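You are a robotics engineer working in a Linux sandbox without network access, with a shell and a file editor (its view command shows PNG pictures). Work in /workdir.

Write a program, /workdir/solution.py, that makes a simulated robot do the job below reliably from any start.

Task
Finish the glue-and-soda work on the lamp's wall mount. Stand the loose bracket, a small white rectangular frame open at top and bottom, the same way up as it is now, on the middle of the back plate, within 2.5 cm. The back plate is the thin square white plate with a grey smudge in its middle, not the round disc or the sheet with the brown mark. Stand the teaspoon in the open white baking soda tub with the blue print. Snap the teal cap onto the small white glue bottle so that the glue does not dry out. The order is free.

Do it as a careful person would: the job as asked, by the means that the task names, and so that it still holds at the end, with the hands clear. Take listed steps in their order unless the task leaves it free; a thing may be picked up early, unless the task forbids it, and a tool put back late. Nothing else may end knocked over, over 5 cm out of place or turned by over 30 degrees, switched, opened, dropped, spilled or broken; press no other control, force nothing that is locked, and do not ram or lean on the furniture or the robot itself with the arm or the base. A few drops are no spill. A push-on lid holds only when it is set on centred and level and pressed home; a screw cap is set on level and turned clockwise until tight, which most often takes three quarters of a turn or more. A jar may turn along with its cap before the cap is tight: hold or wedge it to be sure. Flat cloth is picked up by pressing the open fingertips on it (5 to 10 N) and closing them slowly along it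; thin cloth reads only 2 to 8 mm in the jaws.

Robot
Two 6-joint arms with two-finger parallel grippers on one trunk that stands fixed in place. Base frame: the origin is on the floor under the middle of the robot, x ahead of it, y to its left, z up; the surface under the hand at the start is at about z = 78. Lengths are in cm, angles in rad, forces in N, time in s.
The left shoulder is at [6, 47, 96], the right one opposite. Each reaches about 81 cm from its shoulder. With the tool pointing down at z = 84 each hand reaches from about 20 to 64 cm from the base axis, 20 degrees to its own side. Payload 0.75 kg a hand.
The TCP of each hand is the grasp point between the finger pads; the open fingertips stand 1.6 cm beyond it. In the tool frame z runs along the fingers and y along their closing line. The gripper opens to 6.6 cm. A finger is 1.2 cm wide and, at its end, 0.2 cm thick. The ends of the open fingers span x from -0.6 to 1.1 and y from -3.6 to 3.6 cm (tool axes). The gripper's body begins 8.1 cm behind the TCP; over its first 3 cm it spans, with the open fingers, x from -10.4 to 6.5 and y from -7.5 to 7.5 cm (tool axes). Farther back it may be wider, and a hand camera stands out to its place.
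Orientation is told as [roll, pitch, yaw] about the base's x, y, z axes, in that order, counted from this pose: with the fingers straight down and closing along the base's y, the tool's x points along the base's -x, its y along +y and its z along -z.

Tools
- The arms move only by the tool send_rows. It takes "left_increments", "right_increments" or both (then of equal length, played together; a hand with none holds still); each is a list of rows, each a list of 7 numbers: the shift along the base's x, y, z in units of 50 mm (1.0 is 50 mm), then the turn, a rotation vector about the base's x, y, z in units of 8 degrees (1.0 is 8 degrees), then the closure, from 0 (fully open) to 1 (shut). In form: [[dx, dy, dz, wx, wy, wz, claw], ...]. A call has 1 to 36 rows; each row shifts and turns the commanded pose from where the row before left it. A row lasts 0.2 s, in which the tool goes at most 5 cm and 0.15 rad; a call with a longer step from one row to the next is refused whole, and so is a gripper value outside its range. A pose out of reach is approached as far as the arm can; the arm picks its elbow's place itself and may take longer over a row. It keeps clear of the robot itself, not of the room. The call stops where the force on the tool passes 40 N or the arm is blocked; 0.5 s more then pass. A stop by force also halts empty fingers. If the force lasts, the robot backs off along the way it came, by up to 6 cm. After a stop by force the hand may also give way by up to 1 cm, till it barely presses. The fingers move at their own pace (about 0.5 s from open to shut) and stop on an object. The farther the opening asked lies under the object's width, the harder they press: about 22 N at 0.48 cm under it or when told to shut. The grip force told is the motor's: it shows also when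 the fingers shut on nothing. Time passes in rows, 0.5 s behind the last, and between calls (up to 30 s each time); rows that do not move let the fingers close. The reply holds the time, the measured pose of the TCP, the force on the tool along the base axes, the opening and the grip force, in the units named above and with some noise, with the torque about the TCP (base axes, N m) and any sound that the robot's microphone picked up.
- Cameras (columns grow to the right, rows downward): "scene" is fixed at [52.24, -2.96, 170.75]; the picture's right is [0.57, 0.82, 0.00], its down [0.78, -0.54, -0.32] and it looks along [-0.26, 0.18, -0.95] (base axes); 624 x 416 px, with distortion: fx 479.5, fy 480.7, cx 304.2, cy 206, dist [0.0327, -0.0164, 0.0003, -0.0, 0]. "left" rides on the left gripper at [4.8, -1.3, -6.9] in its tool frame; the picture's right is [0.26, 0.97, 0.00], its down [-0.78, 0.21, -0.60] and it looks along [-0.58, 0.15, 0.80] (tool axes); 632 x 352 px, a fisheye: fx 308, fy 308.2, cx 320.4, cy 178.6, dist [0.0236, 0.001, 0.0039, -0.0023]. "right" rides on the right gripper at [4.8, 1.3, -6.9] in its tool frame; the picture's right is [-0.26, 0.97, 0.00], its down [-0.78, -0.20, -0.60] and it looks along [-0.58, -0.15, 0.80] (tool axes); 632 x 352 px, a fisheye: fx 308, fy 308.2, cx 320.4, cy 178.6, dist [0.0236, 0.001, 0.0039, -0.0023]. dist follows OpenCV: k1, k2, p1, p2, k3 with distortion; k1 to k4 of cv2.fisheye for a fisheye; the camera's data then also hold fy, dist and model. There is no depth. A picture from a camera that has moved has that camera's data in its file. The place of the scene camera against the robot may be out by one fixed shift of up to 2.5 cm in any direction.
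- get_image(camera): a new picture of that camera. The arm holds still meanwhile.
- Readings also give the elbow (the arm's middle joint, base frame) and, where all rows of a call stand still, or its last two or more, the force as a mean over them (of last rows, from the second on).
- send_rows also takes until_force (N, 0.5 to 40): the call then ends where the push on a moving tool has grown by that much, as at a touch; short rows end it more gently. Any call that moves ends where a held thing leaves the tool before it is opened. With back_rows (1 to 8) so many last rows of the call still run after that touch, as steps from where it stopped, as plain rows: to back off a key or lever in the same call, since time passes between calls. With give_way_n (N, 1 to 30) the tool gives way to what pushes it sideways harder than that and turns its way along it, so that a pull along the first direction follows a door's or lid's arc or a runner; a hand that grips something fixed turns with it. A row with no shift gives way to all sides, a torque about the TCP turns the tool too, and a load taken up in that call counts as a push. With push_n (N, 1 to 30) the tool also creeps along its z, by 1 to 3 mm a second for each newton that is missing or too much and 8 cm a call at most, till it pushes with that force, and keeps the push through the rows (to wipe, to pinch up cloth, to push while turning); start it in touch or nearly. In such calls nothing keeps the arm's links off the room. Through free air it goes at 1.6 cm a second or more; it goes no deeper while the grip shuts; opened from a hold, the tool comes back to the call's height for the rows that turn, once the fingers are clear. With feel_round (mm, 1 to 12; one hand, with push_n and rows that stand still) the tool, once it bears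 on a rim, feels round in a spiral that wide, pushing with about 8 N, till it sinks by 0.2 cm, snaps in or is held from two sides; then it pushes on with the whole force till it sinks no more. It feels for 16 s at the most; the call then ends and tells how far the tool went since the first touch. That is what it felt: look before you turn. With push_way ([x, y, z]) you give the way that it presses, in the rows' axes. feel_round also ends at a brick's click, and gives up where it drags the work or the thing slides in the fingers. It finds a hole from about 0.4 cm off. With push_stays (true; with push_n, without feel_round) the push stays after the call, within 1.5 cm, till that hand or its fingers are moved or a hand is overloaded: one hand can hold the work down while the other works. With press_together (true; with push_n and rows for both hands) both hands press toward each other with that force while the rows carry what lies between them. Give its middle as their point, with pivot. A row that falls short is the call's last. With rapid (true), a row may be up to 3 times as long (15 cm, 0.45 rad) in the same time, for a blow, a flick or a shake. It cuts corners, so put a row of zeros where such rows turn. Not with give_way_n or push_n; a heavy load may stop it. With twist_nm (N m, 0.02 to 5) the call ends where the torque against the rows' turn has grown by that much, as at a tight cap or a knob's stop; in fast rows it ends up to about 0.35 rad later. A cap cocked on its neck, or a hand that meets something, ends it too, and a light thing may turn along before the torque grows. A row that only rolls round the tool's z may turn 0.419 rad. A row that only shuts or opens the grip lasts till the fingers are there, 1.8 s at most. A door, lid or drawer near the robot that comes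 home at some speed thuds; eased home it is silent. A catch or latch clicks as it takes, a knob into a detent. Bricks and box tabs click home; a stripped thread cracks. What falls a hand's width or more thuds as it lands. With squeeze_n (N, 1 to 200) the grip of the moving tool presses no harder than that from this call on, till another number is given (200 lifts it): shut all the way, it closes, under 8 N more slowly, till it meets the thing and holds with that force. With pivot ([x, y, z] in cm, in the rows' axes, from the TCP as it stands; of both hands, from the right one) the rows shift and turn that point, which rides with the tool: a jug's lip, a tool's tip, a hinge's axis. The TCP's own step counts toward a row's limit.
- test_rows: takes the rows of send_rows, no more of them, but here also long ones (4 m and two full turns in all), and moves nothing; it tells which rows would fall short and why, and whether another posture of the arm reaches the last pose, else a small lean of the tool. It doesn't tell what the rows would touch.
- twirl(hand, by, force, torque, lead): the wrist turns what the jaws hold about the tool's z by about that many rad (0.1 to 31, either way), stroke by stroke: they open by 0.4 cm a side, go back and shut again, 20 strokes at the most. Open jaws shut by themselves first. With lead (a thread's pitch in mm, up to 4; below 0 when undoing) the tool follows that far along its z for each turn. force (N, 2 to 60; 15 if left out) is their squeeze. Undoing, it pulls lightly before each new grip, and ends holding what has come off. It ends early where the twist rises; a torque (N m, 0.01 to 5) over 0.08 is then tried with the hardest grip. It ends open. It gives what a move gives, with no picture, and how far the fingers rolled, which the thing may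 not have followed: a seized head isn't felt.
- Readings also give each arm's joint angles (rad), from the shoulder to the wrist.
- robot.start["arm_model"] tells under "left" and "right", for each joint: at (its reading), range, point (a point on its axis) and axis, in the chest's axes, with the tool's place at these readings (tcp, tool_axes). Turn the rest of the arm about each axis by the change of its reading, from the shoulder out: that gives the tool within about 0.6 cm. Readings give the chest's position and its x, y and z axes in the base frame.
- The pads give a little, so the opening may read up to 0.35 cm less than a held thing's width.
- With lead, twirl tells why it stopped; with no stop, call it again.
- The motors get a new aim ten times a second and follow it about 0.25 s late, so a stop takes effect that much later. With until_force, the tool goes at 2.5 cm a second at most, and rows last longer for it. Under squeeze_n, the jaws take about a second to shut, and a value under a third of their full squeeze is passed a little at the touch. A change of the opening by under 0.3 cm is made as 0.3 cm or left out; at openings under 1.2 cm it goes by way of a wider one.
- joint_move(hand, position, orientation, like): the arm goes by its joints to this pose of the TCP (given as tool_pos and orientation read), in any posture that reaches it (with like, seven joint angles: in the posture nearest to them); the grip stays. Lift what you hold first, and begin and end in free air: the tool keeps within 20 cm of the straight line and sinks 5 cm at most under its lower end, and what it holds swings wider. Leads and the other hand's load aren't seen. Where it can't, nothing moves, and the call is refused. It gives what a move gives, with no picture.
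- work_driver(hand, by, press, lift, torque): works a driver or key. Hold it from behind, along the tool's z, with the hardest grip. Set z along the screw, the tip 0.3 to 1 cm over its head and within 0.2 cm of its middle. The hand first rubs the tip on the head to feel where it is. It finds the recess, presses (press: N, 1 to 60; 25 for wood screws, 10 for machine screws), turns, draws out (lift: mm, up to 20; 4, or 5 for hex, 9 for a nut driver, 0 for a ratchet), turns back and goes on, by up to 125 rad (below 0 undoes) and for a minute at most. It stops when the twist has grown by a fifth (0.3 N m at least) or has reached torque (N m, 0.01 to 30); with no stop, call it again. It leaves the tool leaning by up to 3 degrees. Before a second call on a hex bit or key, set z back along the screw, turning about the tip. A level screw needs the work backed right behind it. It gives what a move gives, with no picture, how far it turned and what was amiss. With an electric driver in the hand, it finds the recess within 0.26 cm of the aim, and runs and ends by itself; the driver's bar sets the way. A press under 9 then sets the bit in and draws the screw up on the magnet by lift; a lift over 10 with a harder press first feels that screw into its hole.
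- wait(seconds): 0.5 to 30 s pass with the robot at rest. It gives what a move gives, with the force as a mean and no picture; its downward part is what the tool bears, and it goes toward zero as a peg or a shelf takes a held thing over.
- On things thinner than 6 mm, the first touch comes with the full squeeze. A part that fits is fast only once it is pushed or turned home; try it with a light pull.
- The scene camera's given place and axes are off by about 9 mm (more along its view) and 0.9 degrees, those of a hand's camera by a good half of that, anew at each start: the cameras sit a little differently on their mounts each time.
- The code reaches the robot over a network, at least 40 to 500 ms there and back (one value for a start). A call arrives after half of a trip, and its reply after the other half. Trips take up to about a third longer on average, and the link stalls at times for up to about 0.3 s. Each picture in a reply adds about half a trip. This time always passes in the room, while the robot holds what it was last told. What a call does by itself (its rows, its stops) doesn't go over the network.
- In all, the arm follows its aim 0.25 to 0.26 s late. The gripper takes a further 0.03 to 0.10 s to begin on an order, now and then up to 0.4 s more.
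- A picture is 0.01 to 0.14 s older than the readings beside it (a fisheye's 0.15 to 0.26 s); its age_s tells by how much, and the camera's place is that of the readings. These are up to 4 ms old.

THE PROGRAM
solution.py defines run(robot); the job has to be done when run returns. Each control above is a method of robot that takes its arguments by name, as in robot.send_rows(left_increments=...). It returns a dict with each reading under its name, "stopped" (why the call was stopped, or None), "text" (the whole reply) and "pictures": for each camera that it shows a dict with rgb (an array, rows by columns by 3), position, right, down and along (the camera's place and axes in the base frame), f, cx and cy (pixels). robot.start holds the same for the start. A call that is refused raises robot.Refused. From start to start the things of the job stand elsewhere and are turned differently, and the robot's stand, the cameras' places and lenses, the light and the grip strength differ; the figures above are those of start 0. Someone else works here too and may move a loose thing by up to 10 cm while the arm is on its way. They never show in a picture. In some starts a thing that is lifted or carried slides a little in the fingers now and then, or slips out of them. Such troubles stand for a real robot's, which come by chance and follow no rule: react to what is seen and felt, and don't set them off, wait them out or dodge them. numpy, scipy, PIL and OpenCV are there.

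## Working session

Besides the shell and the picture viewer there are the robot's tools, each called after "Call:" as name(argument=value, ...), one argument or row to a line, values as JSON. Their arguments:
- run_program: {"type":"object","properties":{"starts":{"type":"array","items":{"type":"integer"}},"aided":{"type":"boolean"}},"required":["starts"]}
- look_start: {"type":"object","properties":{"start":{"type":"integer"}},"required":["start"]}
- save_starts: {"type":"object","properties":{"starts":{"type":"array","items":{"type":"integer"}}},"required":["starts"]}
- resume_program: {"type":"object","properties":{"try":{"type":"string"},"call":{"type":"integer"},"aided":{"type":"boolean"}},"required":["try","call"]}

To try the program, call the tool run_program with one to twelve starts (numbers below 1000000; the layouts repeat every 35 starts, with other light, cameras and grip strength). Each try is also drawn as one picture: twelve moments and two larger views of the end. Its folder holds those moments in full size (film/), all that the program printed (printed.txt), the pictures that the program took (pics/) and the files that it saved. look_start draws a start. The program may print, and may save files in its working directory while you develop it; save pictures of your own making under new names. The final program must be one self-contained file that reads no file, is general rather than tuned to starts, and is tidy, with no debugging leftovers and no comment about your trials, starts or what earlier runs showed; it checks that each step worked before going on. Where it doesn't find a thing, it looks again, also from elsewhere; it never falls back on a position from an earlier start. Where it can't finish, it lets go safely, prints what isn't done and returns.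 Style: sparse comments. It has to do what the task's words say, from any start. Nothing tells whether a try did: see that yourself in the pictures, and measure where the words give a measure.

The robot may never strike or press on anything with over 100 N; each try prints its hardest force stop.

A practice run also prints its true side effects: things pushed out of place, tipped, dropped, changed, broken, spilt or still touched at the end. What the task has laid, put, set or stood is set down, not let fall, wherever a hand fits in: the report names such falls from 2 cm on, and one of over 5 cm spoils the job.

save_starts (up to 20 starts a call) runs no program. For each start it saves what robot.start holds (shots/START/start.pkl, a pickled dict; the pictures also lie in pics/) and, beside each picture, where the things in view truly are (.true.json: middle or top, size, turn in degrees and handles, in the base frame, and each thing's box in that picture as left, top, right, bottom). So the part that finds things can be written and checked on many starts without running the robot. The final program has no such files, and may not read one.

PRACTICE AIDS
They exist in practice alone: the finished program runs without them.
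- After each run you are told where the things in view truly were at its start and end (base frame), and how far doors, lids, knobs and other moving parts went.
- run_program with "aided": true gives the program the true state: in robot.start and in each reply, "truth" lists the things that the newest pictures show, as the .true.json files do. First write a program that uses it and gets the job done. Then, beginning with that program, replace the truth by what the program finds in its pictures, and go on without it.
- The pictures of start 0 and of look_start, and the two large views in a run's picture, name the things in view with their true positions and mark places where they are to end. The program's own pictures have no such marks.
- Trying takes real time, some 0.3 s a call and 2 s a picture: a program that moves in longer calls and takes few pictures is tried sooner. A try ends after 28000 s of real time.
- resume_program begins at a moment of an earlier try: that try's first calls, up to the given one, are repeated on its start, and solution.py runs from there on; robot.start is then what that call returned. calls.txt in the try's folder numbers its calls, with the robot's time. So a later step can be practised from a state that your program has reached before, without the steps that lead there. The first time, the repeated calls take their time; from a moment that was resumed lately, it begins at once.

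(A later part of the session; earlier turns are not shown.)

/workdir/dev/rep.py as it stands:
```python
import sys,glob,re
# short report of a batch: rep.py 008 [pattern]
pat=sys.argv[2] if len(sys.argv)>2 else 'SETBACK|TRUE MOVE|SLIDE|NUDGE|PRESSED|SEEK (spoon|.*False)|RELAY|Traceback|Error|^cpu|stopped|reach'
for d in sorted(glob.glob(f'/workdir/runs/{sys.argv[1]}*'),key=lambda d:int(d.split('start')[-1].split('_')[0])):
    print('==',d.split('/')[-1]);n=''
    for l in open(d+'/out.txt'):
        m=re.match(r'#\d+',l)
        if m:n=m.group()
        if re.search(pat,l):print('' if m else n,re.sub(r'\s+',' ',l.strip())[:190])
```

Call:
run_program(
  starts=[2,4,6,7,8,9,10,11],
  aided=true,
)

```text
start 2: the program ran to its end; ended at 301 s after 158 calls; force stops 0; side effects: none; picture: runs/009_start2/film.png
truly, at the start (base frame, cm): bracket box middle [38.3, 34.7, 80.0], turned -90.0 degrees; back plate middle [44.0, 18.9, 78.1], turned -16.0 degrees; teaspoon middle [45.7, -19.6, 78.7], turned -88.0 degrees; soda tub middle [49.1, -2.6, 81.5], turned 94.0 degrees; instant glue bottle middle [35.5, 0.2, 82.3], turned 141.0 degrees; glue cap middle [33.0, 10.0, 79.4], turned -90.0 degrees; pipe lamp body middle [60.8, 26.0, 83.6], turned -114.0 degrees; small powder cup middle [62.3, 12.8, 79.6], turned -90.0 degrees
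truly, at the end (base frame, cm): bracket box middle [43.9, 18.8, 80.2], turned 179.0 degrees; back plate middle [44.0, 18.9, 78.1], turned -16.0 degrees; teaspoon middle [48.5, 0.5, 84.0], turned -85.0 degrees; soda tub middle [49.1, -2.5, 81.5], turned 94.0 degrees; instant glue bottle middle [35.5, 0.2, 82.3], turned 141.0 degrees; marked pipe middle [57.0, 53.0, 84.8], turned -90.0 degrees; pipe cradle middle [57.0, 53.0, 79.8], turned -90.0 degrees; drawing compass middle [58.2, -63.5, 78.6], turned 0.0 degrees; pencil middle [58.7, -58.5, 78.4], turned 4.0 degrees; top disc middle [55.0, 70.0, 78.1], turned -90.0 degrees; compass leg middle [59.6, -65.9, 78.6], turned to 12.0 degrees (shut 0.0, open 75.0); paper sheet middle [60.5, -40.0, 78.0], its own corners [[49.7, -25.3, 78.0], [50.3, -55.0, 78.0], [71.3, -54.7, 78.0], [70.7, -25.0, 78.0]], 100% lying open
truly, parts that move: compass leg turns from 0 (shut) to 75 (open) degrees: 12 at the start, 12 to 12 on the way, 12 at the end; kitchen scale tare button slides from 0 (shut) to 2 (open) mm: -0 at the start, -0 to -0 on the way, -0 at the end
stand the bracket on the back plate: the bracket is not where it was expected
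done: stand the bracket on the back plate
done: snap the cap onto the glue bottle
done: stand the teaspoon in the soda tub

start 4: the program ran to its end; ended at 292 s after 145 calls; force stops 0; side effects: none; picture: runs/009_start4/film.png
truly, at the start (base frame, cm): bracket box middle [31.3, 10.2, 80.0], turned -90.0 degrees; back plate middle [43.8, 23.7, 78.1], turned -26.0 degrees; teaspoon middle [45.7, -20.8, 78.7], turned -50.0 degrees; soda tub middle [44.9, 9.6, 81.5], turned 95.0 degrees; instant glue bottle middle [34.2, 1.1, 82.3], turned 20.0 degrees; glue cap middle [33.0, 5.0, 79.4], turned -90.0 degrees; pipe lamp body middle [60.8, 21.0, 83.6], turned -114.0 degrees; small powder cup middle [62.3, 7.8, 79.6], turned -90.0 degrees
truly, at the end (base frame, cm): bracket box middle [43.6, 23.7, 80.2], turned -101.0 degrees; back plate middle [43.8, 23.7, 78.1], turned -26.0 degrees; teaspoon middle [43.9, 11.2, 83.3], turned -51.0 degrees; soda tub middle [44.9, 9.7, 81.5], turned 94.0 degrees; instant glue bottle middle [34.3, 1.1, 82.3], turned 20.0 degrees; marked pipe middle [57.0, 48.0, 84.8], turned -90.0 degrees; pipe cradle middle [57.0, 48.0, 79.8], turned -90.0 degrees; top disc middle [55.0, 65.0, 78.1], turned -90.0 degrees; pencil middle [58.6, -63.5, 78.4], turned 4.0 degrees; drawing compass middle [58.1, -68.5, 78.6], turned 0.0 degrees; paper sheet middle [60.5, -45.0, 78.0], its own corners [[49.7, -30.3, 78.0], [50.2, -60.0, 78.0], [71.2, -59.7, 78.0], [70.7, -30.0, 78.0]], 100% lying open; compass leg middle [59.6, -70.9, 78.6], turned to 12.0 degrees (shut 0.0, open 75.0)
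truly, parts that move: compass leg turns from 0 (shut) to 75 (open) degrees: 12 at the start, 12 to 12 on the way, 12 at the end; test lamp switch turns from -12 (shut) to 12 (open) degrees: -12 at the start, -12 to -12 on the way, -12 at the end; kitchen scale tare button slides from 0 (shut) to 2 (open) mm: -0 at the start, -0 to -0 on the way, -0 at the end
stand the teaspoon in the soda tub: the spoon is not where it was expected
stand the teaspoon in the soda tub: the spoon slipped out of the fingers
done: stand the bracket on the back plate
done: snap the cap onto the glue bottle
done: stand the teaspoon in the soda tub

start 6: the program ran to its end; ended at 283 s after 150 calls; force stops 0; side effects: none; picture: runs/009_start6/film.png
truly, at the start (base frame, cm): bracket box middle [26.6, 20.6, 80.0], turned -90.0 degrees; back plate middle [45.5, 21.8, 78.1], turned 125.0 degrees; teaspoon middle [44.2, -25.8, 78.7], turned -70.0 degrees; soda tub middle [41.2, 7.1, 81.5], turned 19.0 degrees; instant glue bottle middle [41.6, -2.5, 82.3], turned 128.0 degrees; glue cap middle [33.0, 10.0, 79.4], turned -90.0 degrees; pipe lamp body middle [60.8, 26.0, 83.6], turned -114.0 degrees; small powder cup middle [62.3, 12.8, 79.6], turned -90.0 degrees; marked pipe middle [57.0, 53.0, 84.8], turned -90.0 degrees
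truly, at the end (base frame, cm): bracket box middle [45.8, 21.7, 80.2], turned 6.0 degrees; back plate middle [45.5, 21.8, 78.1], turned 125.0 degrees; teaspoon middle [41.8, 9.9, 83.8], turned -103.0 degrees; soda tub middle [41.2, 7.2, 81.5], turned 19.0 degrees; instant glue bottle middle [41.4, -2.4, 82.3], turned 128.0 degrees; marked pipe middle [57.0, 53.0, 84.8], turned -90.0 degrees; pipe cradle middle [57.0, 53.0, 79.8], turned -90.0 degrees; drawing compass middle [58.2, -63.5, 78.6], turned 0.0 degrees; pencil middle [58.7, -58.5, 78.4], turned 4.0 degrees; compass leg middle [59.6, -65.9, 78.6], turned to 12.0 degrees (shut 0.0, open 75.0); paper sheet middle [60.5, -40.0, 78.0], its own corners [[49.7, -25.3, 78.0], [50.3, -55.0, 78.0], [71.3, -54.7, 78.0], [70.7, -25.0, 78.0]], 100% lying open
truly, parts that move: compass leg turns from 0 (shut) to 75 (open) degrees: 12 at the start, 12 to 12 on the way, 12 at the end; kitchen scale tare button slides from 0 (shut) to 2 (open) mm: -0 at the start, -0 to -0 on the way, -0 at the end
done: stand the bracket on the back plate
done: snap the cap onto the glue bottle
done: stand the teaspoon in the soda tub

start 7: the program ran to its end; ended at 371 s after 188 calls; force stops 0; side effects: none; picture: runs/009_start7/film.png
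truly, at the start (base frame, cm): bracket box middle [45.2, 15.6, 80.0], turned -90.0 degrees; back plate middle [50.2, 25.2, 78.1], turned 25.0 degrees; teaspoon middle [37.5, -25.4, 78.7], turned -74.0 degrees; soda tub middle [52.7, -0.9, 81.5], turned 169.0 degrees; instant glue bottle middle [44.0, -11.2, 82.3], turned -163.0 degrees; glue cap middle [38.0, 10.0, 79.4], turned -90.0 degrees
truly, at the end (base frame, cm): bracket box middle [50.3, 25.2, 80.2], turned -140.0 degrees; back plate middle [50.2, 25.2, 78.1], turned 25.0 degrees; teaspoon middle [51.5, 0.5, 83.3], turned -38.0 degrees; soda tub middle [52.6, -1.0, 81.5], turned 169.0 degrees; instant glue bottle middle [44.0, -11.2, 82.3], turned -163.0 degrees; marked pipe middle [62.0, 53.0, 84.8], turned -90.0 degrees; pipe cradle middle [62.0, 53.0, 79.8], turned -90.0 degrees; drawing compass middle [63.2, -63.5, 78.6], turned 0.0 degrees; pencil middle [63.7, -58.5, 78.4], turned 4.0 degrees
stand the bracket on the back plate: the bracket is not where it was expected
stand the teaspoon in the soda tub: the spoon slipped out of the fingers
stand the teaspoon in the soda tub: the spoon slipped out of the fingers
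stand the teaspoon in the soda tub: the spoon is not where it was expected
stand the teaspoon in the soda tub: the spoon is not where it was expected
done: stand the bracket on the back plate
done: snap the cap onto the glue bottle
done: stand the teaspoon in the soda tub

start 8: the program ran to its end; ended at 386 s after 196 calls; force stops 0; side effects: none; picture: runs/009_start8/film.png
truly, at the start (base frame, cm): bracket box middle [27.4, 10.4, 80.0], turned -90.0 degrees; back plate middle [34.2, 23.8, 78.1], turned 157.0 degrees; teaspoon middle [31.9, -18.0, 78.7], turned 65.0 degrees; soda tub middle [57.7, -1.2, 81.5], turned -177.0 degrees; instant glue bottle middle [36.9, -7.0, 82.3], turned 88.0 degrees; glue cap middle [33.0, 5.0, 79.4], turned -90.0 degrees; pipe lamp body middle [60.8, 21.0, 83.6], turned -114.0 degrees; small powder cup middle [62.3, 7.8, 79.6], turned -90.0 degrees
truly, at the end (base frame, cm): bracket box middle [34.3, 23.8, 80.2], turned -97.0 degrees; back plate middle [34.2, 23.8, 78.1], turned 158.0 degrees; teaspoon middle [59.2, -2.3, 83.3], turned 147.0 degrees; soda tub middle [57.8, -1.2, 81.5], turned -177.0 degrees; instant glue bottle middle [36.9, -6.9, 82.3], turned 87.0 degrees; marked pipe middle [57.0, 48.0, 84.8], turned -90.0 degrees; pipe cradle middle [57.0, 48.0, 79.8], turned -90.0 degrees; top disc middle [55.0, 65.0, 78.1], turned -90.0 degrees; pencil middle [58.7, -63.5, 78.4], turned 4.0 degrees; drawing compass middle [58.2, -68.5, 78.6], turned 0.0 degrees; paper sheet middle [60.5, -45.0, 78.0], its own corners [[49.7, -30.3, 78.0], [50.3, -60.0, 78.0], [71.3, -59.7, 78.0], [70.7, -30.0, 78.0]], 100% lying open; compass leg middle [59.6, -70.9, 78.6], turned to 12.0 degrees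 (shut 0.0, open 75.0)
truly, parts that move: compass leg turns from 0 (shut) to 75 (open) degrees: 12 at the start, 12 to 12 on the way, 12 at the end; test lamp switch turns from -12 (shut) to 12 (open) degrees: -12 at the start, -12 to -12 on the way, -12 at the end
stand the teaspoon in the soda tub: the spoon slipped out of the fingers
stand the teaspoon in the soda tub: the spoon slipped out of the fingers
stand the teaspoon in the soda tub: the spoon is not where it was expected
stand the teaspoon in the soda tub: the spoon is not where it was expected
stand the teaspoon in the soda tub: the spoon is not where it was expected
stand the teaspoon in the soda tub: the spoon is not where it was expected
stand the teaspoon in the soda tub: the spoon is not where it was expected
done: stand the bracket on the back plate
done: snap the cap onto the glue bottle
done: stand the teaspoon in the soda tub

start 9: the program ran to its end; ended at 243 s after 142 calls; force stops 0; side effects: none; picture: runs/009_start9/film.png
truly, at the start (base frame, cm): bracket box middle [32.8, 13.5, 80.0], turned -90.0 degrees; back plate middle [45.3, 28.7, 78.1], turned 120.0 degrees; teaspoon middle [36.0, -26.1, 78.7], turned 143.0 degrees; soda tub middle [53.9, -12.4, 81.5], turned 144.0 degrees; instant glue bottle middle [26.1, 4.9, 82.3], turned 11.0 degrees; glue cap middle [33.0, 5.0, 79.4], turned -90.0 degrees; pipe lamp body middle [60.8, 21.0, 83.6], turned -114.0 degrees; small powder cup middle [62.3, 7.8, 79.6], turned -90.0 degrees
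truly, at the end (base frame, cm): bracket box middle [45.3, 28.7, 80.2], turned -135.0 degrees; back plate middle [45.3, 28.7, 78.1], turned 120.0 degrees; teaspoon middle [56.5, -13.6, 83.8], turned 160.0 degrees; soda tub middle [54.0, -12.4, 81.5], turned 144.0 degrees; instant glue bottle middle [26.0, 4.9, 82.3], turned 11.0 degrees; marked pipe middle [57.0, 48.0, 84.8], turned -90.0 degrees; pipe cradle middle [57.0, 48.0, 79.8], turned -90.0 degrees; top disc middle [55.0, 65.0, 78.1], turned -90.0 degrees; pencil middle [58.7, -63.5, 78.4], turned 4.0 degrees; drawing compass middle [58.2, -68.5, 78.6], turned 0.0 degrees; paper sheet middle [60.5, -45.0, 78.0], its own corners [[49.7, -30.3, 78.0], [50.3, -60.0, 78.0], [71.3, -59.7, 78.0], [70.7, -30.0, 78.0]], 100% lying open; compass leg middle [59.6, -70.9, 78.6], turned to 12.0 degrees (shut 0.0, open 75.0)
truly, parts that move: compass leg turns from 0 (shut) to 75 (open) degrees: 12 at the start, 12 to 12 on the way, 12 at the end; test lamp switch turns from -12 (shut) to 12 (open) degrees: -12 at the start, -12 to -12 on the way, -12 at the end; kitchen scale tare button slides from 0 (shut) to 2 (open) mm: -0 at the start, -0 to -0 on the way, -0 at the end
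done: stand the bracket on the back plate
done: snap the cap onto the glue bottle
done: stand the teaspoon in the soda tub

start 10: the program ran to its end; ended at 228 s after 141 calls; force stops 0; side effects: none; picture: runs/009_start10/film.png
truly, at the start (base frame, cm): bracket box middle [42.5, 11.7, 80.0], turned -90.0 degrees; back plate middle [45.6, 21.6, 78.1], turned 36.0 degrees; teaspoon middle [52.0, -16.7, 78.7], turned 163.0 degrees; soda tub middle [49.3, 1.9, 81.5], turned -175.0 degrees; instant glue bottle middle [29.2, 0.6, 82.3], turned -143.0 degrees; glue cap middle [33.0, 10.0, 79.4], turned -90.0 degrees; pipe lamp body middle [60.8, 26.0, 83.6], turned -114.0 degrees; small powder cup middle [62.3, 12.8, 79.6], turned -90.0 degrees
truly, at the end (base frame, cm): bracket box middle [45.7, 21.6, 80.2], turned -114.0 degrees; back plate middle [45.6, 21.6, 78.1], turned 36.0 degrees; teaspoon middle [51.8, 2.6, 83.7], turned -165.0 degrees; soda tub middle [49.3, 1.9, 81.5], turned -175.0 degrees; instant glue bottle middle [29.1, 0.5, 82.3], turned -144.0 degrees; marked pipe middle [57.0, 53.0, 84.8], turned -90.0 degrees; pipe cradle middle [57.0, 53.0, 79.8], turned -90.0 degrees; drawing compass middle [58.1, -63.5, 78.6], turned 0.0 degrees; pencil middle [58.6, -58.5, 78.4], turned 4.0 degrees; top disc middle [55.0, 70.0, 78.1], turned -90.0 degrees; compass leg middle [59.6, -65.9, 78.6], turned to 12.0 degrees (shut 0.0, open 75.0); paper sheet middle [60.5, -40.0, 78.0], its own corners [[49.7, -25.3, 78.0], [50.2, -55.0, 78.0], [71.2, -54.7, 78.0], [70.7, -25.0, 78.0]], 100% lying open
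truly, parts that move: test lamp switch turns from -12 (shut) to 12 (open) degrees: -12 at the start, -12 to -12 on the way, -12 at the end; compass leg turns from 0 (shut) to 75 (open) degrees: 12 at the start, 12 to 12 on the way, 12 at the end; kitchen scale tare button slides from 0 (shut) to 2 (open) mm: -0 at the start, -0 to -0 on the way, -0 at the end
done: stand the bracket on the back plate
done: snap the cap onto the glue bottle
done: stand the teaspoon in the soda tub

start 11: the program ran to its end; ended at 438 s after 227 calls; force stops 0; side effects: none; picture: runs/009_start11/film.png
truly, at the start (base frame, cm): bracket box middle [39.2, 4.6, 80.0], turned -90.0 degrees; back plate middle [44.6, 32.1, 78.1], turned -163.0 degrees; teaspoon middle [38.0, -27.4, 78.7], turned -162.0 degrees; soda tub middle [48.3, -3.9, 81.5], turned 170.0 degrees; instant glue bottle middle [38.3, -5.6, 82.3], turned 75.0 degrees; glue cap middle [33.0, 5.0, 79.4], turned -90.0 degrees; pipe lamp body middle [60.8, 21.0, 83.6], turned -114.0 degrees; small powder cup middle [62.3, 7.8, 79.6], turned -90.0 degrees
truly, at the end (base frame, cm): bracket box middle [44.5, 32.0, 80.2], turned -147.0 degrees; back plate middle [44.6, 32.1, 78.1], turned -163.0 degrees; teaspoon middle [49.5, -2.5, 83.3], turned -133.0 degrees; soda tub middle [48.3, -3.8, 81.5], turned 170.0 degrees; instant glue bottle middle [38.4, -5.6, 82.3], turned 75.0 degrees; marked pipe middle [57.0, 48.0, 84.8], turned -90.0 degrees; pipe cradle middle [57.0, 48.0, 79.8], turned -90.0 degrees; top disc middle [55.0, 65.0, 78.1], turned -90.0 degrees; pencil middle [58.7, -63.5, 78.4], turned 4.0 degrees; drawing compass middle [58.2, -68.5, 78.6], turned 0.0 degrees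; paper sheet middle [60.5, -45.0, 78.0], its own corners [[49.7, -30.3, 78.0], [50.3, -60.0, 78.0], [71.3, -59.7, 78.0], [70.7, -30.0, 78.0]], 100% lying open; compass leg middle [59.6, -70.9, 78.6], turned to 12.0 degrees (shut 0.0, open 75.0)
truly, parts that move: compass leg turns from 0 (shut) to 75 (open) degrees: 12 at the start, 12 to 12 on the way, 12 at the end; kitchen scale tare button slides from 0 (shut) to 2 (open) mm: -0 at the start, -0 to -0 on the way, -0 at the end; test lamp switch turns from -12 (shut) to 12 (open) degrees: -12 at the start, -12 to -12 on the way, -12 at the end
stand the teaspoon in the soda tub: the spoon is not where it was expected
stand the teaspoon in the soda tub: the spoon is not where it was expected
stand the teaspoon in the soda tub: the spoon is not where it was expected
stand the teaspoon in the soda tub: the spoon is not where it was expected
stand the teaspoon in the soda tub: the spoon slipped out of the fingers
done: stand the bracket on the back plate
done: snap the cap onto the glue bottle
done: stand the teaspoon in the soda tub
```

```bash
cd /workdir; python3 dev/rep.py 009 'SETBACK.*spoon|TRUE MOVE (spoon|tub)|SEEK spoon|PLAN spoon|HUNT spoon|Traceback|stopped' | sed 's/the spoon is not where it was expected/miss/; s/tool z.*//; s/the spoon slipped out of the fingers/SLIP/;s/TRUE MOVE/MV/' | cut -c1-130 | awk '/^==/{p=($2~/start(4|7|8|11)$/)} p'
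```

```text
== 009_start4
#3 HUNT spoon [ 47.82 -23.4 78. ] [45.7, -20.8, 78.7]
#88 PLAN spoon right hold 0 [ 0.88 0.85 1.42 -0.6 1.06 -1.04] 
#105 MV spoon ([45.7, -20.8, 78.7], 0) -> [46.2, -15.8, 78.7] 18 hand [ 41. -16.83 83.87]
#105 SETBACK #105 miss
#108 HUNT spoon [ 45.09 -16.26 78. ] [46.2, -15.8, 78.7]
#108 PLAN spoon right hold 0 [ 0.83 0.92 1.19 -0.3 1.08 -1.3 ] 
#128 SETBACK #129 SLIP
#133 HUNT spoon False [43.9, 11.2, 83.3]
#138 SEEK spoon True 2 0.44 [42.58 7.41 83.29] [43.9, 11.2, 83.3]
== 009_start7
#3 HUNT spoon [ 38.66 -23.57 78. ] [37.5, -25.4, 78.7]
#113 PLAN spoon right hold 1 [0.64 0.73 1.55 0.08 1.05 1.89] 
#129 SETBACK #130 SLIP
#134 MV spoon ([37.5, -25.4, 78.7], 0) -> [37.0, -25.5, 78.7] 5 hand
#134 HUNT spoon [ 36.98 -25.5 78. ] [37.0, -25.5, 78.7]
#134 PLAN spoon right hold 1 [0.65 0.72 1.57 0.08 1.04 1.87] 
#154 SETBACK #155 SLIP
#159 HUNT spoon [55.28 7.7 78. ] [51.5, 0.5, 83.3]
#159 PLAN spoon left hold 2 [-0.7 1.23 0.59 0.03 0.99 -2.6 ] 
#163 SETBACK #163 miss
#165 HUNT spoon [50.53 7.67 78. ] [51.5, 0.5, 83.3]
#165 PLAN spoon left hold 0 [-0.67 1.23 0.58 -0.26 1.24 -1.89] 
#169 SETBACK #169 miss
#177 HUNT spoon False [51.5, 0.5, 83.3]
#181 SEEK spoon True 2 0.44 [51.11 0.63 83.27] [51.5, 0.5, 83.3]
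== 009_start8
#3 HUNT spoon [ 33.67 -20.94 78. ] [31.9, -18.0, 78.7]
#103 PLAN spoon right hold 0 [ 0.84 0.57 1.83 0. 0.74 -0.32] 
#119 SETBACK #120 SLIP
#124 MV spoon ([31.9, -18.0, 78.7], 0) -> [31.5, -18.4, 78.7] 13 hand
#124 HUNT spoon [ 31.06 -18.38 78. ] [31.5, -18.4, 78.7]
#124 PLAN spoon right hold 0 [ 0.84 0.56 1.85 0. 0.73 -0.34] 
#144 SETBACK #145 SLIP
#149 HUNT spoon [55.12 10.24 78. ] [59.2, -2.3, 83.3]
#149 PLAN spoon left hold 2 [-0.72 1.3 0.43 0.11 1.25 0.97] 
#153 SETBACK #153 miss
#155 HUNT spoon [55.05 26.7 78. ] [59.2, -2.3, 83.3]
#155 PLAN spoon left hold 0 [-0.54 1.08 0.9 0.27 1.25 1.22] 
#159 SETBACK #159 miss
#167 HUNT spoon [55. 24.51 78. ] [59.2, -2.3, 83.3]
#167 PLAN spoon left hold 0 [-0.57 1.14 0.77 0.25 1.33 1.16] 
#171 SETBACK #171 miss
#173 HUNT spoon [56.78 28.77 78. ] [59.2, -2.3, 83.3]
#173 PLAN spoon left hold 0 [-0.49 1.04 0.97 0.29 1.16 1.43] 
#177 SETBACK #177 miss
#179 HUNT spoon [51.32 49.79 78. ] [59.2, -2.3, 83.3]
#179 PLAN spoon left hold 0 [ 0.33 0.93 1.26 -0.51 1.22 -0.92] 
#183 SETBACK #183 miss
#185 HUNT spoon False [59.2, -2.3, 83.3]
#189 SEEK spoon True 2 0.38 [54.98 -1.14 83.23] [59.2, -2.3, 83.3]
== 009_start11
#3 HUNT spoon [ 39.41 -28.09 78. ] [38.0, -27.4, 78.7]
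#96 PLAN spoon right hold 1 [ 0.6 0.87 1.3 -0.13 1.27 0.3 ] 
#112 SETBACK #112 miss
#116 MV spoon ([38.0, -27.4, 78.7], 0) -> [38.1, -27.5, 78.7] 13 hand
#116 HUNT spoon [ 38.17 -26.69 78. ] [38.1, -27.5, 78.7]
#116 PLAN spoon right hold 1 [ 0.61 0.87 1.3 -0.14 1.27 0.29] 
#133 SETBACK #133 miss
#137 MV spoon ([38.1, -27.5, 78.7], 13) -> [37.9, -27.0, 78.7] 13 hand
#137 HUNT spoon [64. 21.37 78. ] [37.9, -27.0, 78.7]
#137 PLAN spoon left hold 1 [-0.39 1.3 0.45 -0.25 1.16 -1.65] 
#141 SETBACK #141 miss
#143 HUNT spoon False [37.9, -27.0, 78.7]
#145 HUNT spoon [51.08 5.23 78. ] [37.9, -27.0, 78.7]
#145 PLAN spoon left hold 0 [-0.72 1.33 0.38 -0.19 1.24 0.78] 
#149 SETBACK #149 miss
#157 HUNT spoon False [37.9, -27.0, 78.7]
#159 HUNT spoon False [37.9, -27.0, 78.7]
#162 HUNT spoon False [37.9, -27.0, 78.7]
#164 HUNT spoon False [37.9, -27.0, 78.7]
#167 HUNT spoon False [37.9, -27.0, 78.7]
#169 HUNT spoon False [37.9, -27.0, 78.7]
#172 HUNT spoon False [37.9, -27.0, 78.7]
#174 HUNT spoon False [37.9, -27.0, 78.7]
#176 HUNT spoon False [37.9, -27.0, 78.7]
#179 HUNT spoon False [37.9, -27.0, 78.7]
#181 HUNT spoon False [37.9, -27.0, 78.7]
#183 HUNT spoon False [37.9, -27.0, 78.7]
#186 HUNT spoon [ 37.78 -26.46 78. ] [37.9, -27.0, 78.7]
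#186 PLAN spoon right hold 0 [ 0.49 0.76 1.5 0.13 1.12 -2.76] 
#209 SETBACK #210 SLIP
#214 HUNT spoon False [49.5, -2.5, 83.3]
#219 SEEK spoon True 2 0.4 [46.38 -6.01 83.97] [49.5, -2.5, 83.3]
```

```bash
cd /workdir && cat mk.sh && wc -l src/* && cat src/a_geometry.py src/b_shapes.py src/c_view.py
```

```text
cd /workdir; cat src/[a-y]_*.py > dev/clean.py; cat dev/clean.py $1 dev/tail.py > solution.py; python3 -c "import ast;ast.parse(open('solution.py').read())"
  106 src/a_geometry.py
  115 src/b_shapes.py
  201 src/c_view.py
  193 src/d_arm.py
  290 src/e_world.py
  308 src/f_jobs.py
 1213 total
"""Stands the bracket on the back plate, snaps the cap on the glue bottle and stands the spoon in the soda tub.

Things are found by fitting their outlines to the pictures. One Kalman filter holds their poses together with the
errors of the arms and cameras. Lengths are in cm, angles in rad, poses are 4 x 4 matrices.
"""
import cv2
import numpy as np
from scipy.spatial import cKDTree
from scipy.spatial.transform import Rotation

TABLE = 78.0
DEG = np.pi / 180
X, Y, Z = np.eye(3)
DOWN = np.diag([-1.0, 1.0, -1.0, 1.0])
PAD, TIP = 0.38, 1.5  # the middle of the finger pads along the tool's x, and the fingertips along its z


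# Geometry

def norm(v):
    return np.linalg.norm(v, axis=-1)


def unit(v):
    return v / np.maximum(norm(v), 1e-9)[..., None]


def shift(p):
    p = np.asarray(p, float)
    pose = np.tile(np.eye(4), p.shape[:-1] + (1, 1))
    pose[..., :3, 3] = p
    return pose


def turn(axis, angle):
    angle = np.asarray(angle, float)
    i, j = (axis + 1) % 3, (axis + 2) % 3
    pose = np.tile(np.eye(4), angle.shape + (1, 1))
    pose[..., i, i] = pose[..., j, j] = np.cos(angle)
    pose[..., j, i], pose[..., i, j] = np.sin(angle), -np.sin(angle)
    return pose


def motion(twist):
    pose = shift(twist[..., :3])
    pose[..., :3, :3] = Rotation.from_rotvec(twist[..., 3:]).as_matrix()
    return pose


def twist_of(pose):
    return np.concatenate([pose[..., :3, 3], Rotation.from_matrix(pose[..., :3, :3]).as_rotvec()], -1)


def inv(pose):
    return np.linalg.inv(pose)


def difference(goal, start):
    """The shift and the turn about the base's axes that lead from one pose to another."""
    return np.concatenate([(goal - start)[..., :3, 3], twist_of(goal @ inv(start))[..., 3:]], -1)


def adjoint(pose):
    axes = pose[:3, :3]
    return np.block([[axes, np.cross(pose[:3, 3], axes.T).T], [np.zeros((3, 3)), axes]])


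def apply(pose, points):
    return points @ np.swapaxes(pose[..., :3, :3], -1, -2) + pose[..., None, :3, 3]


def grid(*values):
    return np.stack(np.meshgrid(*values, indexing='ij'), -1).reshape(-1, len(values)).astype(float)


def circle(radius, z, count=12):
    angle = np.arange(count) * 2 * np.pi / count
    return np.c_[radius * np.cos(angle), radius * np.sin(angle), np.full(count, z)]


def line(corners, step=0.3):
    """Rows of point and direction along a polyline."""
    corners = np.array(corners, float)
    legs = np.diff(corners, axis=0)
    ends = np.r_[0, np.cumsum(norm(legs))]
    count = max(2, int(ends[-1] / step))
    along = (np.arange(count) + 0.5) / count * ends[-1]
    leg = np.searchsorted(ends, along) - 1
    return np.c_[corners[leg] + unit(legs[leg]) * (along - ends[leg])[:, None], unit(legs[leg])]


def crease(edge, left, right, eye):
    """The part of an edge between two faces that is on the silhouette."""
    sight = eye - edge[:, :3]
    side = 1.0 * ((sight * left).sum(1) > 0) - ((sight * right).sum(1) > 0)
    return np.c_[edge[:, :3], edge[:, 3:] * side[:, None]][side != 0]


def pointing(point, yaw, tilt):
    """Tool poses with level jaws; the tilt swings the fingers from straight down toward the yaw."""
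    return shift(point) @ turn(2, yaw) @ turn(1, -tilt) @ DOWN


def bearing(v):
    return np.arctan2(v[1], v[0])


# Shapes. An outline runs anticlockwise as seen from the eye, the hull bounds a thing, the cloud covers its surface
# and the core shows its colour. A tint is how the tones of a picture change on leaving a thing of that colour.

TINTS = {'white': (-0.4, 1.6, 0), 'teal': (-0.6, 0, 1), 'grey': (0, 1.8, 0), 'black': (2, 0, 0)}


class Shape:
    round, rests = False, [np.eye(4)]


class Lathe(Shape):
    round = True

    def __init__(self, colour, core, step, profile):
        self.colour, self.core, self.step, self.profile = colour, core, step, np.array(profile, float)
        self.hull = np.vstack([circle(r, z) for r, z in profile[1:-1]])
        self.side = line([(r, 0, z) for r, z in profile], step)
        self.cloud = np.vstack([circle(r, z, 1 + int(11 * r)) for r, _, z, *_ in self.side[::int(0.6 / step)]])

    def outline(self, eye):
        r, _, z, dr, _, dz = self.side.T
        reach = (r * dz - dr * (z - eye[2])) / (dz * np.hypot(*eye[:2]) + 1e-9)
        grazed = np.abs(reach) < 1
        r, z, dr, dz = (np.tile(v[grazed], 2) for v in (r, z, dr, dz))
        angle = np.arctan2(eye[1], eye[0]) + np.outer([1, -1], np.arccos(reach[grazed])).ravel()
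        out = np.c_[np.cos(angle), np.sin(angle), 0 * angle]
        points = out * r[:, None] + np.outer(z, Z)
        parts = [np.c_[points, unit(np.cross(eye - points, out * dz[:, None] - np.outer(dr, Z)))]]
        legs = np.diff(self.profile, axis=0)
        for (r, z), below, above in zip(self.profile[1:], legs, legs[1:]):
            if below[0] * above[1] > below[1] * above[0]:
                out = circle(1, 0, max(8, int(2 * np.pi * r / self.step)))
                faces = [out * leg[1] - Z * leg[0] for leg in (above, below)]
                parts.append(crease(np.c_[out * r + Z * z, np.cross(Z, out)], *faces, eye))
        edge = np.vstack(parts)
        rays = edge[:, None, :3] + unit(eye - edge[:, :3])[:, None] * np.arange(0.2, 9, 0.15)[:, None]
        radius = np.interp(rays[..., 2], self.profile[1:-1, 1], self.profile[1:-1, 0], left=0, right=0)
        return edge[(norm(rays[..., :2]) > radius - 0.01).all(1)]


class Plate(Shape):
    colour = 'white'
    hull = grid([-5, 5], [-5.3, 5.3], [0, 0.2])
    rim = line(hull[[1, 5, 7, 3, 1]], 0.4)
    core, cloud = circle(4, 0.2), grid(np.linspace(-5, 5, 8), np.linspace(-5.3, 5.3, 8), [0])

    def outline(self, eye):
        return self.rim


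class Bracket(Shape):
    """A frame with a flat top rim and an arch cut from the foot of each long wall."""
    colour = 'white'
    hull = grid([-3.5, 3.5], [-2, 2], [0, 4])
    opening = line(hull[[1, 3, 7, 5, 1]] * [0.915, 0.85, 1], 0.4)
    core = line(hull[[1, 3, 7, 5, 1]] * [0.96, 0.93, 1], 1.5)[:, :3]

    def __init__(self):
        self.edges = []
        corners = self.hull[[0, 4, 6, 2, 0]]
        self.cloud = np.vstack([line(corners + z * Z, 0.6)[:, :3] for z in np.linspace(0, 4, 7)])
        for a, b in zip(corners, corners[1:]):
            face = np.cross(unit(b - a), Z)
            foot = np.linspace(b, a, 9)
            foot[:, 2] = np.sqrt(4.45 ** 2 - foot[:, 0] ** 2) - 2.75
            self.edges += [(line([a + 4 * Z, b + 4 * Z]), Z, face), (line(foot), -Z, face),
                           (line([b, b + 4 * Z]), face, unit(b - a))]

    def outline(self, eye):
        return np.vstack([crease(*edge, eye) for edge in self.edges] + [self.opening] * int(eye[2] > 4))


class Spoon(Shape):
    """The bowl points along x."""
    colour = 'grey'
    half = np.array([(-7, 0.15, 0.1), (-6.7, 0.42, 0.1), (-5.8, 0.48, 0.1), (-4, 0.42, 0.25), (-2, 0.33, 0.65),
                     (0, 0.26, 1.05), (1.7, 0.2, 1.35), (2.45, 0.25, 1.3), (2.8, 0.8, 1.28), (3.5, 1.27, 1.23),
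                     (4.6, 1.45, 1.16), (5.7, 1.27, 1.09), (6.5, 0.85, 1.03), (6.95, 0.28, 1.0)])
    hull = np.vstack([half * [1, -1, 1], half[::-1]])
    rim = line(np.vstack([hull, hull[0]]))
    core, cloud = half[2:-1] * [1, 0, 1], rim[::2, :3]

    def outline(self, eye):
        return self.rim * np.repeat([1, np.sign(eye[2])], 3)


class Fingers(Shape):
    colour = 'black'

    def __init__(self, width):
        self.width = width
        finger = np.vstack([grid(np.linspace(-0.12 - 0.34 * back, 0.88 + 0.21 * back, 3),
                                 width / 2 + np.array([0, 0.04 + 0.42 * back]), [1.45 - back])
                            for back in (0, 0.6, 1.3, 2, 3, 4, 5, 6.2, 7.5)])
        knuckle = circle(1.5, 0)[:, [0, 2, 1]] + (0.85, width / 2, -4.7)
        knuckle = np.vstack([knuckle + y * Y for y in (0.3, 1.8, 3.3)])
        self.solids = [part * [1, side, 1] for side in (1, -1) for part in (finger, knuckle)]

    def outline(self, eye):
        corners = np.array([(1.49, 1.28, -1.5), (0.88, 0.04, 1.45), (-0.12, 0, 1.45), (-1.46, 0.35, -2.5)])
        edge = line(corners[:4 if self.width > 1 else 2] + Y * self.width / 2, 0.22)
        return np.vstack([edge, edge * [1, -1, 1, -1, 1, -1]])


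SHAPES = {
    'plate': Plate(),
    'tub': Lathe('grey', circle(2.5, 4), 0.35, [(0, 0), (3.8, 0), (4.12, 5.5), (4.22, 6.85), (0, 6.85)]),
    'bracket': Bracket(),
    'spoon': Spoon(),
    'bottle': Lathe('grey', circle(0.8, 4), 0.18, [(0, 0), (1.27, 0), (1.42, 0.12), (1.42, 4.43), (1.29, 4.92),
                    (0.95, 5.3), (0.79, 5.4), (0.8, 6.15), (0.35, 6.38), (0.09, 8.6), (0, 8.6)]),
    'cap': Lathe('teal', np.outer([1.2, 1.8, 2.4], Z), 0.12, [(0, 0), (0.58, 0), (0.5, 2.54), (0.34, 2.8), (0, 2.8)]),
}


# Pictures

def sample(image, pixels):
    flat = pixels.reshape(-1, pixels.shape[-2], 2).astype(np.float32)
    return cv2.remap(image, flat, None, cv2.INTER_LINEAR).reshape(pixels.shape[:-1] + image.shape[2:])


def blurred(image, sigma):
    return cv2.GaussianBlur(image, (0, 0), sigma)


def ramp(value, zero, one):
    return np.clip((value - zero) / (one - zero), 0, 1)


class View:
    """One picture. Poses given to it are in the camera's frame."""

    def __init__(self, picture):
        self.focal = np.array([picture['f'], picture['fy']])
        self.centre = np.array([picture['cx'], picture['cy']])
        self.dist, self.fisheye = picture['dist'], picture['model'] == 'fisheye'
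        self.pose = shift(picture['position'])
        self.pose[:3, :3] = Rotation.from_matrix(np.c_[picture['right'], picture['down'], picture['along']]).as_matrix()
        red, green, blue = cv2.split(np.log(blurred(picture['rgb'].astype(np.float32), 0.7) + 20))
        self.tones = np.dstack([(red + green + blue) / 3, 3 * (red - blue), 3 * (red - green)])
        across, down = (cv2.Sobel(blurred(self.tones, 0.7), -1, *way) / 8 for way in ((1, 0), (0, 1)))
        xx, xy, yy = (across * across).sum(2), (across * down).sum(2), (down * down).sum(2)
        self.grain = np.dstack([xx - yy, 2 * xy]) / (xx + yy + 0.035 ** 2)[..., None]
        self.free = np.pad(np.ones(np.subtract(red.shape, 6), np.float32), 3)
        self.pixels = np.dstack(np.indices(red.shape)[::-1])
        if self.fisheye:
            self.free[norm((self.pixels - self.centre) / self.focal) > 1.06] = 0
        self.cache, self.colours = {}, {}

    def project(self, points):
        off_axis = np.hypot(points[..., 0], points[..., 1]) + 1e-9
        if self.fisheye:
            ray, terms = np.arctan2(off_axis, points[..., 2]), self.dist[::-1]
        else:
            ray, terms = off_axis / points[..., 2], [self.dist[i] for i in (4, 1, 0)]
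        ray = ray * np.polyval([*terms, 1], ray * ray)
        return points[..., :2] * (ray / off_axis)[..., None] * self.focal + self.centre

    def trace(self, poses, edge):
        """Pixels and outward normals of an outline."""
        pixels = self.project(apply(poses, edge[:, :3]))
        ahead = unit(self.project(apply(poses, edge[:, :3] + 0.01 * edge[:, 3:])) - pixels)
        return pixels, ahead[..., ::-1] * [-1, 1]

    def without(self, solids, margin=3):
        """The mask of usable pixels, less those that convex solids cover."""
        free = self.free.copy()
        for points in solids:
            hull = cv2.convexHull(np.round(self.project(points)).astype(np.int32))
            cv2.fillConvexPoly(free, hull, 0)
            cv2.polylines(free, [hull], True, 0, 2 * margin)
        return free

    def match(self, shape, poses, edge, free, blur):
        """How well the outline lies on the picture at each pose (1 is ideal), and how much of it is in sight."""
        if blur not in self.cache:
            self.cache[blur] = blurred(self.grain, blur) * max(1, blur / 2), blurred(self.tones, blur / 2)
        grain, tones = self.cache[blur]
        pixels, normal = self.trace(poses, edge)
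        nx, ny = normal[..., 0], normal[..., 1]
        lined = (sample(grain, pixels) * np.stack([nx * nx - ny * ny, 2 * nx * ny], -1)).sum(-1)
        step = sample(tones, pixels + (1 + blur) * normal) - sample(tones, pixels - (0.5 + blur) * normal)
        seen = sample(free, pixels)
        score = ((lined + np.tanh(np.maximum(step @ TINTS[shape.colour], -0.15) + 1.2 * np.abs(step[..., 0]))) * seen).sum(-1) / 2
        return score / np.maximum(seen.sum(-1), 0.5 * len(edge)), seen.mean(-1)

    def edges(self, shape, pixels, normal, reach):
        """Distance to the likeliest edge along each normal, and its strength."""
        offsets = np.arange(-reach - 1, reach + 1.01, 0.5)
        profile = sample(self.tones, pixels[:, None] + offsets[:, None] * normal[:, None])
        slope, offsets = profile[:, 2:] - profile[:, :-2], offsets[1:-1]
        strength = norm(slope) * (0.7 + 0.3 * np.tanh(3 * unit(slope) @ unit(np.array(TINTS[shape.colour]))))
        best = (strength * np.exp(-0.5 * (offsets / reach) ** 2))[:, 1:-1].argmax(1) + 1
        before, peak, after = (strength[np.arange(len(best)), best + i] for i in (-1, 0, 1))
        between = np.clip(0.5 * (before - after) / np.minimum(before - 2 * peak + after, -1e-6), -1, 1)
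        return offsets[best] + 0.5 * between, peak

    def snap(self, shape, pose, spread, error, free):
        """Draws the outline onto the edges, starting at pose @ motion(error), under a prior of covariance spread."""
        swell = 0
        for reach in (5, 4, 3, 2.5, 2, 1.5, 1.5):
            now = pose @ motion(error)
            edge = shape.outline(inv(now)[:3, 3])
            pixels, normal = self.trace(now, edge)
            seen = sample(free, pixels) > 0.5
            if seen.sum() < 10:
                return None
            points, pixels, normal = edge[seen, :3], pixels[seen], normal[seen]
            gap, strength = self.edges(shape, pixels, normal, reach)
            nudged = self.project(apply(pose @ motion(error + 1e-4 * np.eye(6)), points))
            slopes = ((nudged - pixels) * normal).sum(-1).T / 1e-4
            gap = gap + slopes @ error
            for _ in range(4):
                weight = np.minimum(strength / 0.07, 1) / (1 + ((gap - slopes @ error - swell) / (reach / 2)) ** 2) ** 2
                weight *= 2 * min(1, 30 / len(points))
                share = weight / (weight.sum() + 0.5 ** -2)  # blur may swell or shrink the whole outline a little
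                weighted = (slopes - share @ slopes).T * weight
                information, pull = weighted @ slopes, weighted @ gap
                error = np.linalg.solve(np.eye(6) + spread @ information, spread @ pull)
                swell = share @ (gap - slopes @ error)
        now = pose @ motion(error)
        score, seen = self.match(shape, now, edge, free, 0.5)
        return Fit(now, score, seen, information, pull, error @ np.linalg.solve(spread + 1e-9 * np.eye(6), error))

    def track(self, shape, pose, spread, free):
        """The best fit near an expected pose."""
        edge = shape.outline(inv(pose)[:3, 3])
        if len(edge) < 10 or pose[2, 3] < 0.3 * norm(pose[:3, 3]):
            return None
        sparse = edge[::1 + len(edge) // 70]
        values, axes = np.linalg.eigh(spread)
        errors = SCATTER @ (axes * np.sqrt(np.maximum(values, 0))).T
        pixels = self.project(apply(pose @ motion(errors[:100]), sparse[::4, :3]))
        blur = int(np.clip(norm(pixels.std(0)).mean() / 5, 1, 4))
        errors = errors[:200 * blur * blur]
        poses = pose @ motion(errors)
        scores = self.match(shape, poses, sparse, free, blur)[0] - 0.004 * norm(SCATTER[:len(errors)]) ** 2
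        pixels, fits = self.project(apply(poses, sparse[::4, :3])), []
        for _ in range(1 + blur):
            best = scores.argmax()
            fits.append(self.snap(shape, pose, spread, errors[best], free))
            scores[norm(pixels - pixels[best]).mean(1) < 2 * blur] = -9
        fit = max(filter(None, fits), key=lambda fit: fit.score - 0.004 * fit.surprise, default=None)
        if fit and fit.seen > 0.22:
            doubt = 0.004 * fit.surprise + 0.04 * blur + 0.15 * blur * max(0, 0.7 - fit.seen)
            fit.merit = (fit.score - doubt) * (fit.surprise < 30)
            return fit
        return None

    def classify(self, table, free):
        """Tells the colours of things from that of the bare table, which varies smoothly with the light."""
        pixels = self.project(apply(table, grid(np.arange(24, 76), np.arange(-50, 51), [0])))
        pixels = pixels[sample(free, pixels) > 0.5]
        scaled = (self.pixels - pixels.mean(0)) / pixels.std(0)
        terms = np.polynomial.polynomial.polyvander2d(scaled[..., 0], scaled[..., 1], [3, 3])
        tones = self.tones - np.median(sample(self.tones, pixels), 0)
        column, row = pixels.astype(int).T
        basis, values, factors = terms[row, column], tones[row, column], np.zeros((16, 3))
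        for scale in (0.3, 0.25, 0.2, 0.15, 0.15, 0.1, 0.1):
            weighted = basis.T / (1 + (norm(values - basis @ factors) / scale) ** 2) ** 2
            factors = np.linalg.solve(weighted @ basis + np.eye(16), weighted @ values)
        light, warm, red = cv2.split((tones - terms @ factors).astype(np.float32))
        bare = ramp(warm, -0.35, -0.15) * ramp(light, 0.25, 0.12) * ramp(light, -1, -0.7) * ramp(red, -0.5, -0.25)
        self.colours = {'bare': bare, 'grey': 1 - bare * ramp(light, -0.3, -0.1),
                        'white': (1 - bare) * ramp(light, -0.35, 0), 'teal': ramp(red - warm / 2, -0.1, -0.4) * (warm < 0)}

    def likeness(self, shape, poses, edge):
        """Whether the core has the thing's colour and bare table lies round it, from 0 to 1."""
        pixels, normal = self.trace(poses, edge)
        around = pixels + normal * 1.2 * self.focal[0] / norm(poses[..., :3, 3])[..., None, None]
        core = sample(self.colours[shape.colour], self.project(apply(poses, shape.core)))
        return (core.mean(-1) + sample(self.colours['bare'], around).mean(-1) ** 2) / 2

    def hunt(self, shape, table, rests, area, free):
        """Fits of a thing resting anywhere in an area (x from, to, y from, to) of the table, the best first."""
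        step = 0.4 if norm(np.ptp(shape.hull[:, :2], axis=0)) < 5 else 0.7
        tile = grid(*[np.arange(step / 2, 8, step) - 4] * 2, [0])
        yaws = turn(2, np.arange(0, 360, 10) * DEG)
        rests = np.vstack([rest[None] if shape.round and rest[2, 2] > 0.9 else yaws @ rest for rest in rests])
        found = []
        for middle in grid(np.arange(area[0] + 4, area[1] + 4, 8), np.arange(area[2] + 4, area[3] + 4, 8), [0]):
            blur = int(np.clip(0.5 + 0.4 * self.focal[0] / norm(apply(table, middle[None])[0]), 2, 5))
            for rest in rests:
                poses = table @ shift(middle + tile) @ rest
                core = self.project(apply(poses, shape.core))
                poses = poses[(sample(self.colours[shape.colour], core) * sample(free, core)).mean(1) > 0.15]
                edge = shape.outline(inv(table @ shift(middle) @ rest)[:3, 3]) if len(poses) else []
                if len(edge):
                    edge = edge[::1 + len(edge) // 36]
                    scores = self.match(shape, poses, edge, free, blur)[0] + self.likeness(shape, poses, edge)
                    found.append((scores.max(), poses[scores.argmax()]))
        fits, tried = [], []
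        for _, pose in sorted(found, key=lambda item: -item[0]):
            if len(tried) < 20 and sum(norm(pose[:3, 3] - other[:3, 3]) < 3 for other in tried) < 4:
                tried.append(pose)
                axes = np.kron(np.eye(2), (inv(pose) @ table)[:3, :3])
                spread = axes @ np.diag([1, 1, 0.8, 0.02, 0.02, 0.15]) ** 2 @ axes.T
                fit = self.snap(shape, pose, spread, np.zeros(6), free)
                if fit:
                    alike = self.likeness(shape, fit.pose, shape.outline(inv(fit.pose)[:3, 3]))
                    fit.merit = (fit.score + alike) * (0.25 + 0.25 * fit.seen)
                    fits.append(fit)
        return sorted(fits, key=lambda fit: -fit.merit)


class Fit:
    def __init__(self, pose, score, seen, information, pull, surprise):
        self.pose, self.score, self.seen = pose, score, seen
        self.information, self.pull, self.surprise = information, pull, surprise
        self.merit = score


SCATTER = np.vstack([np.zeros(6), 1.4 * np.random.default_rng(0).standard_normal((3200, 6))])
```

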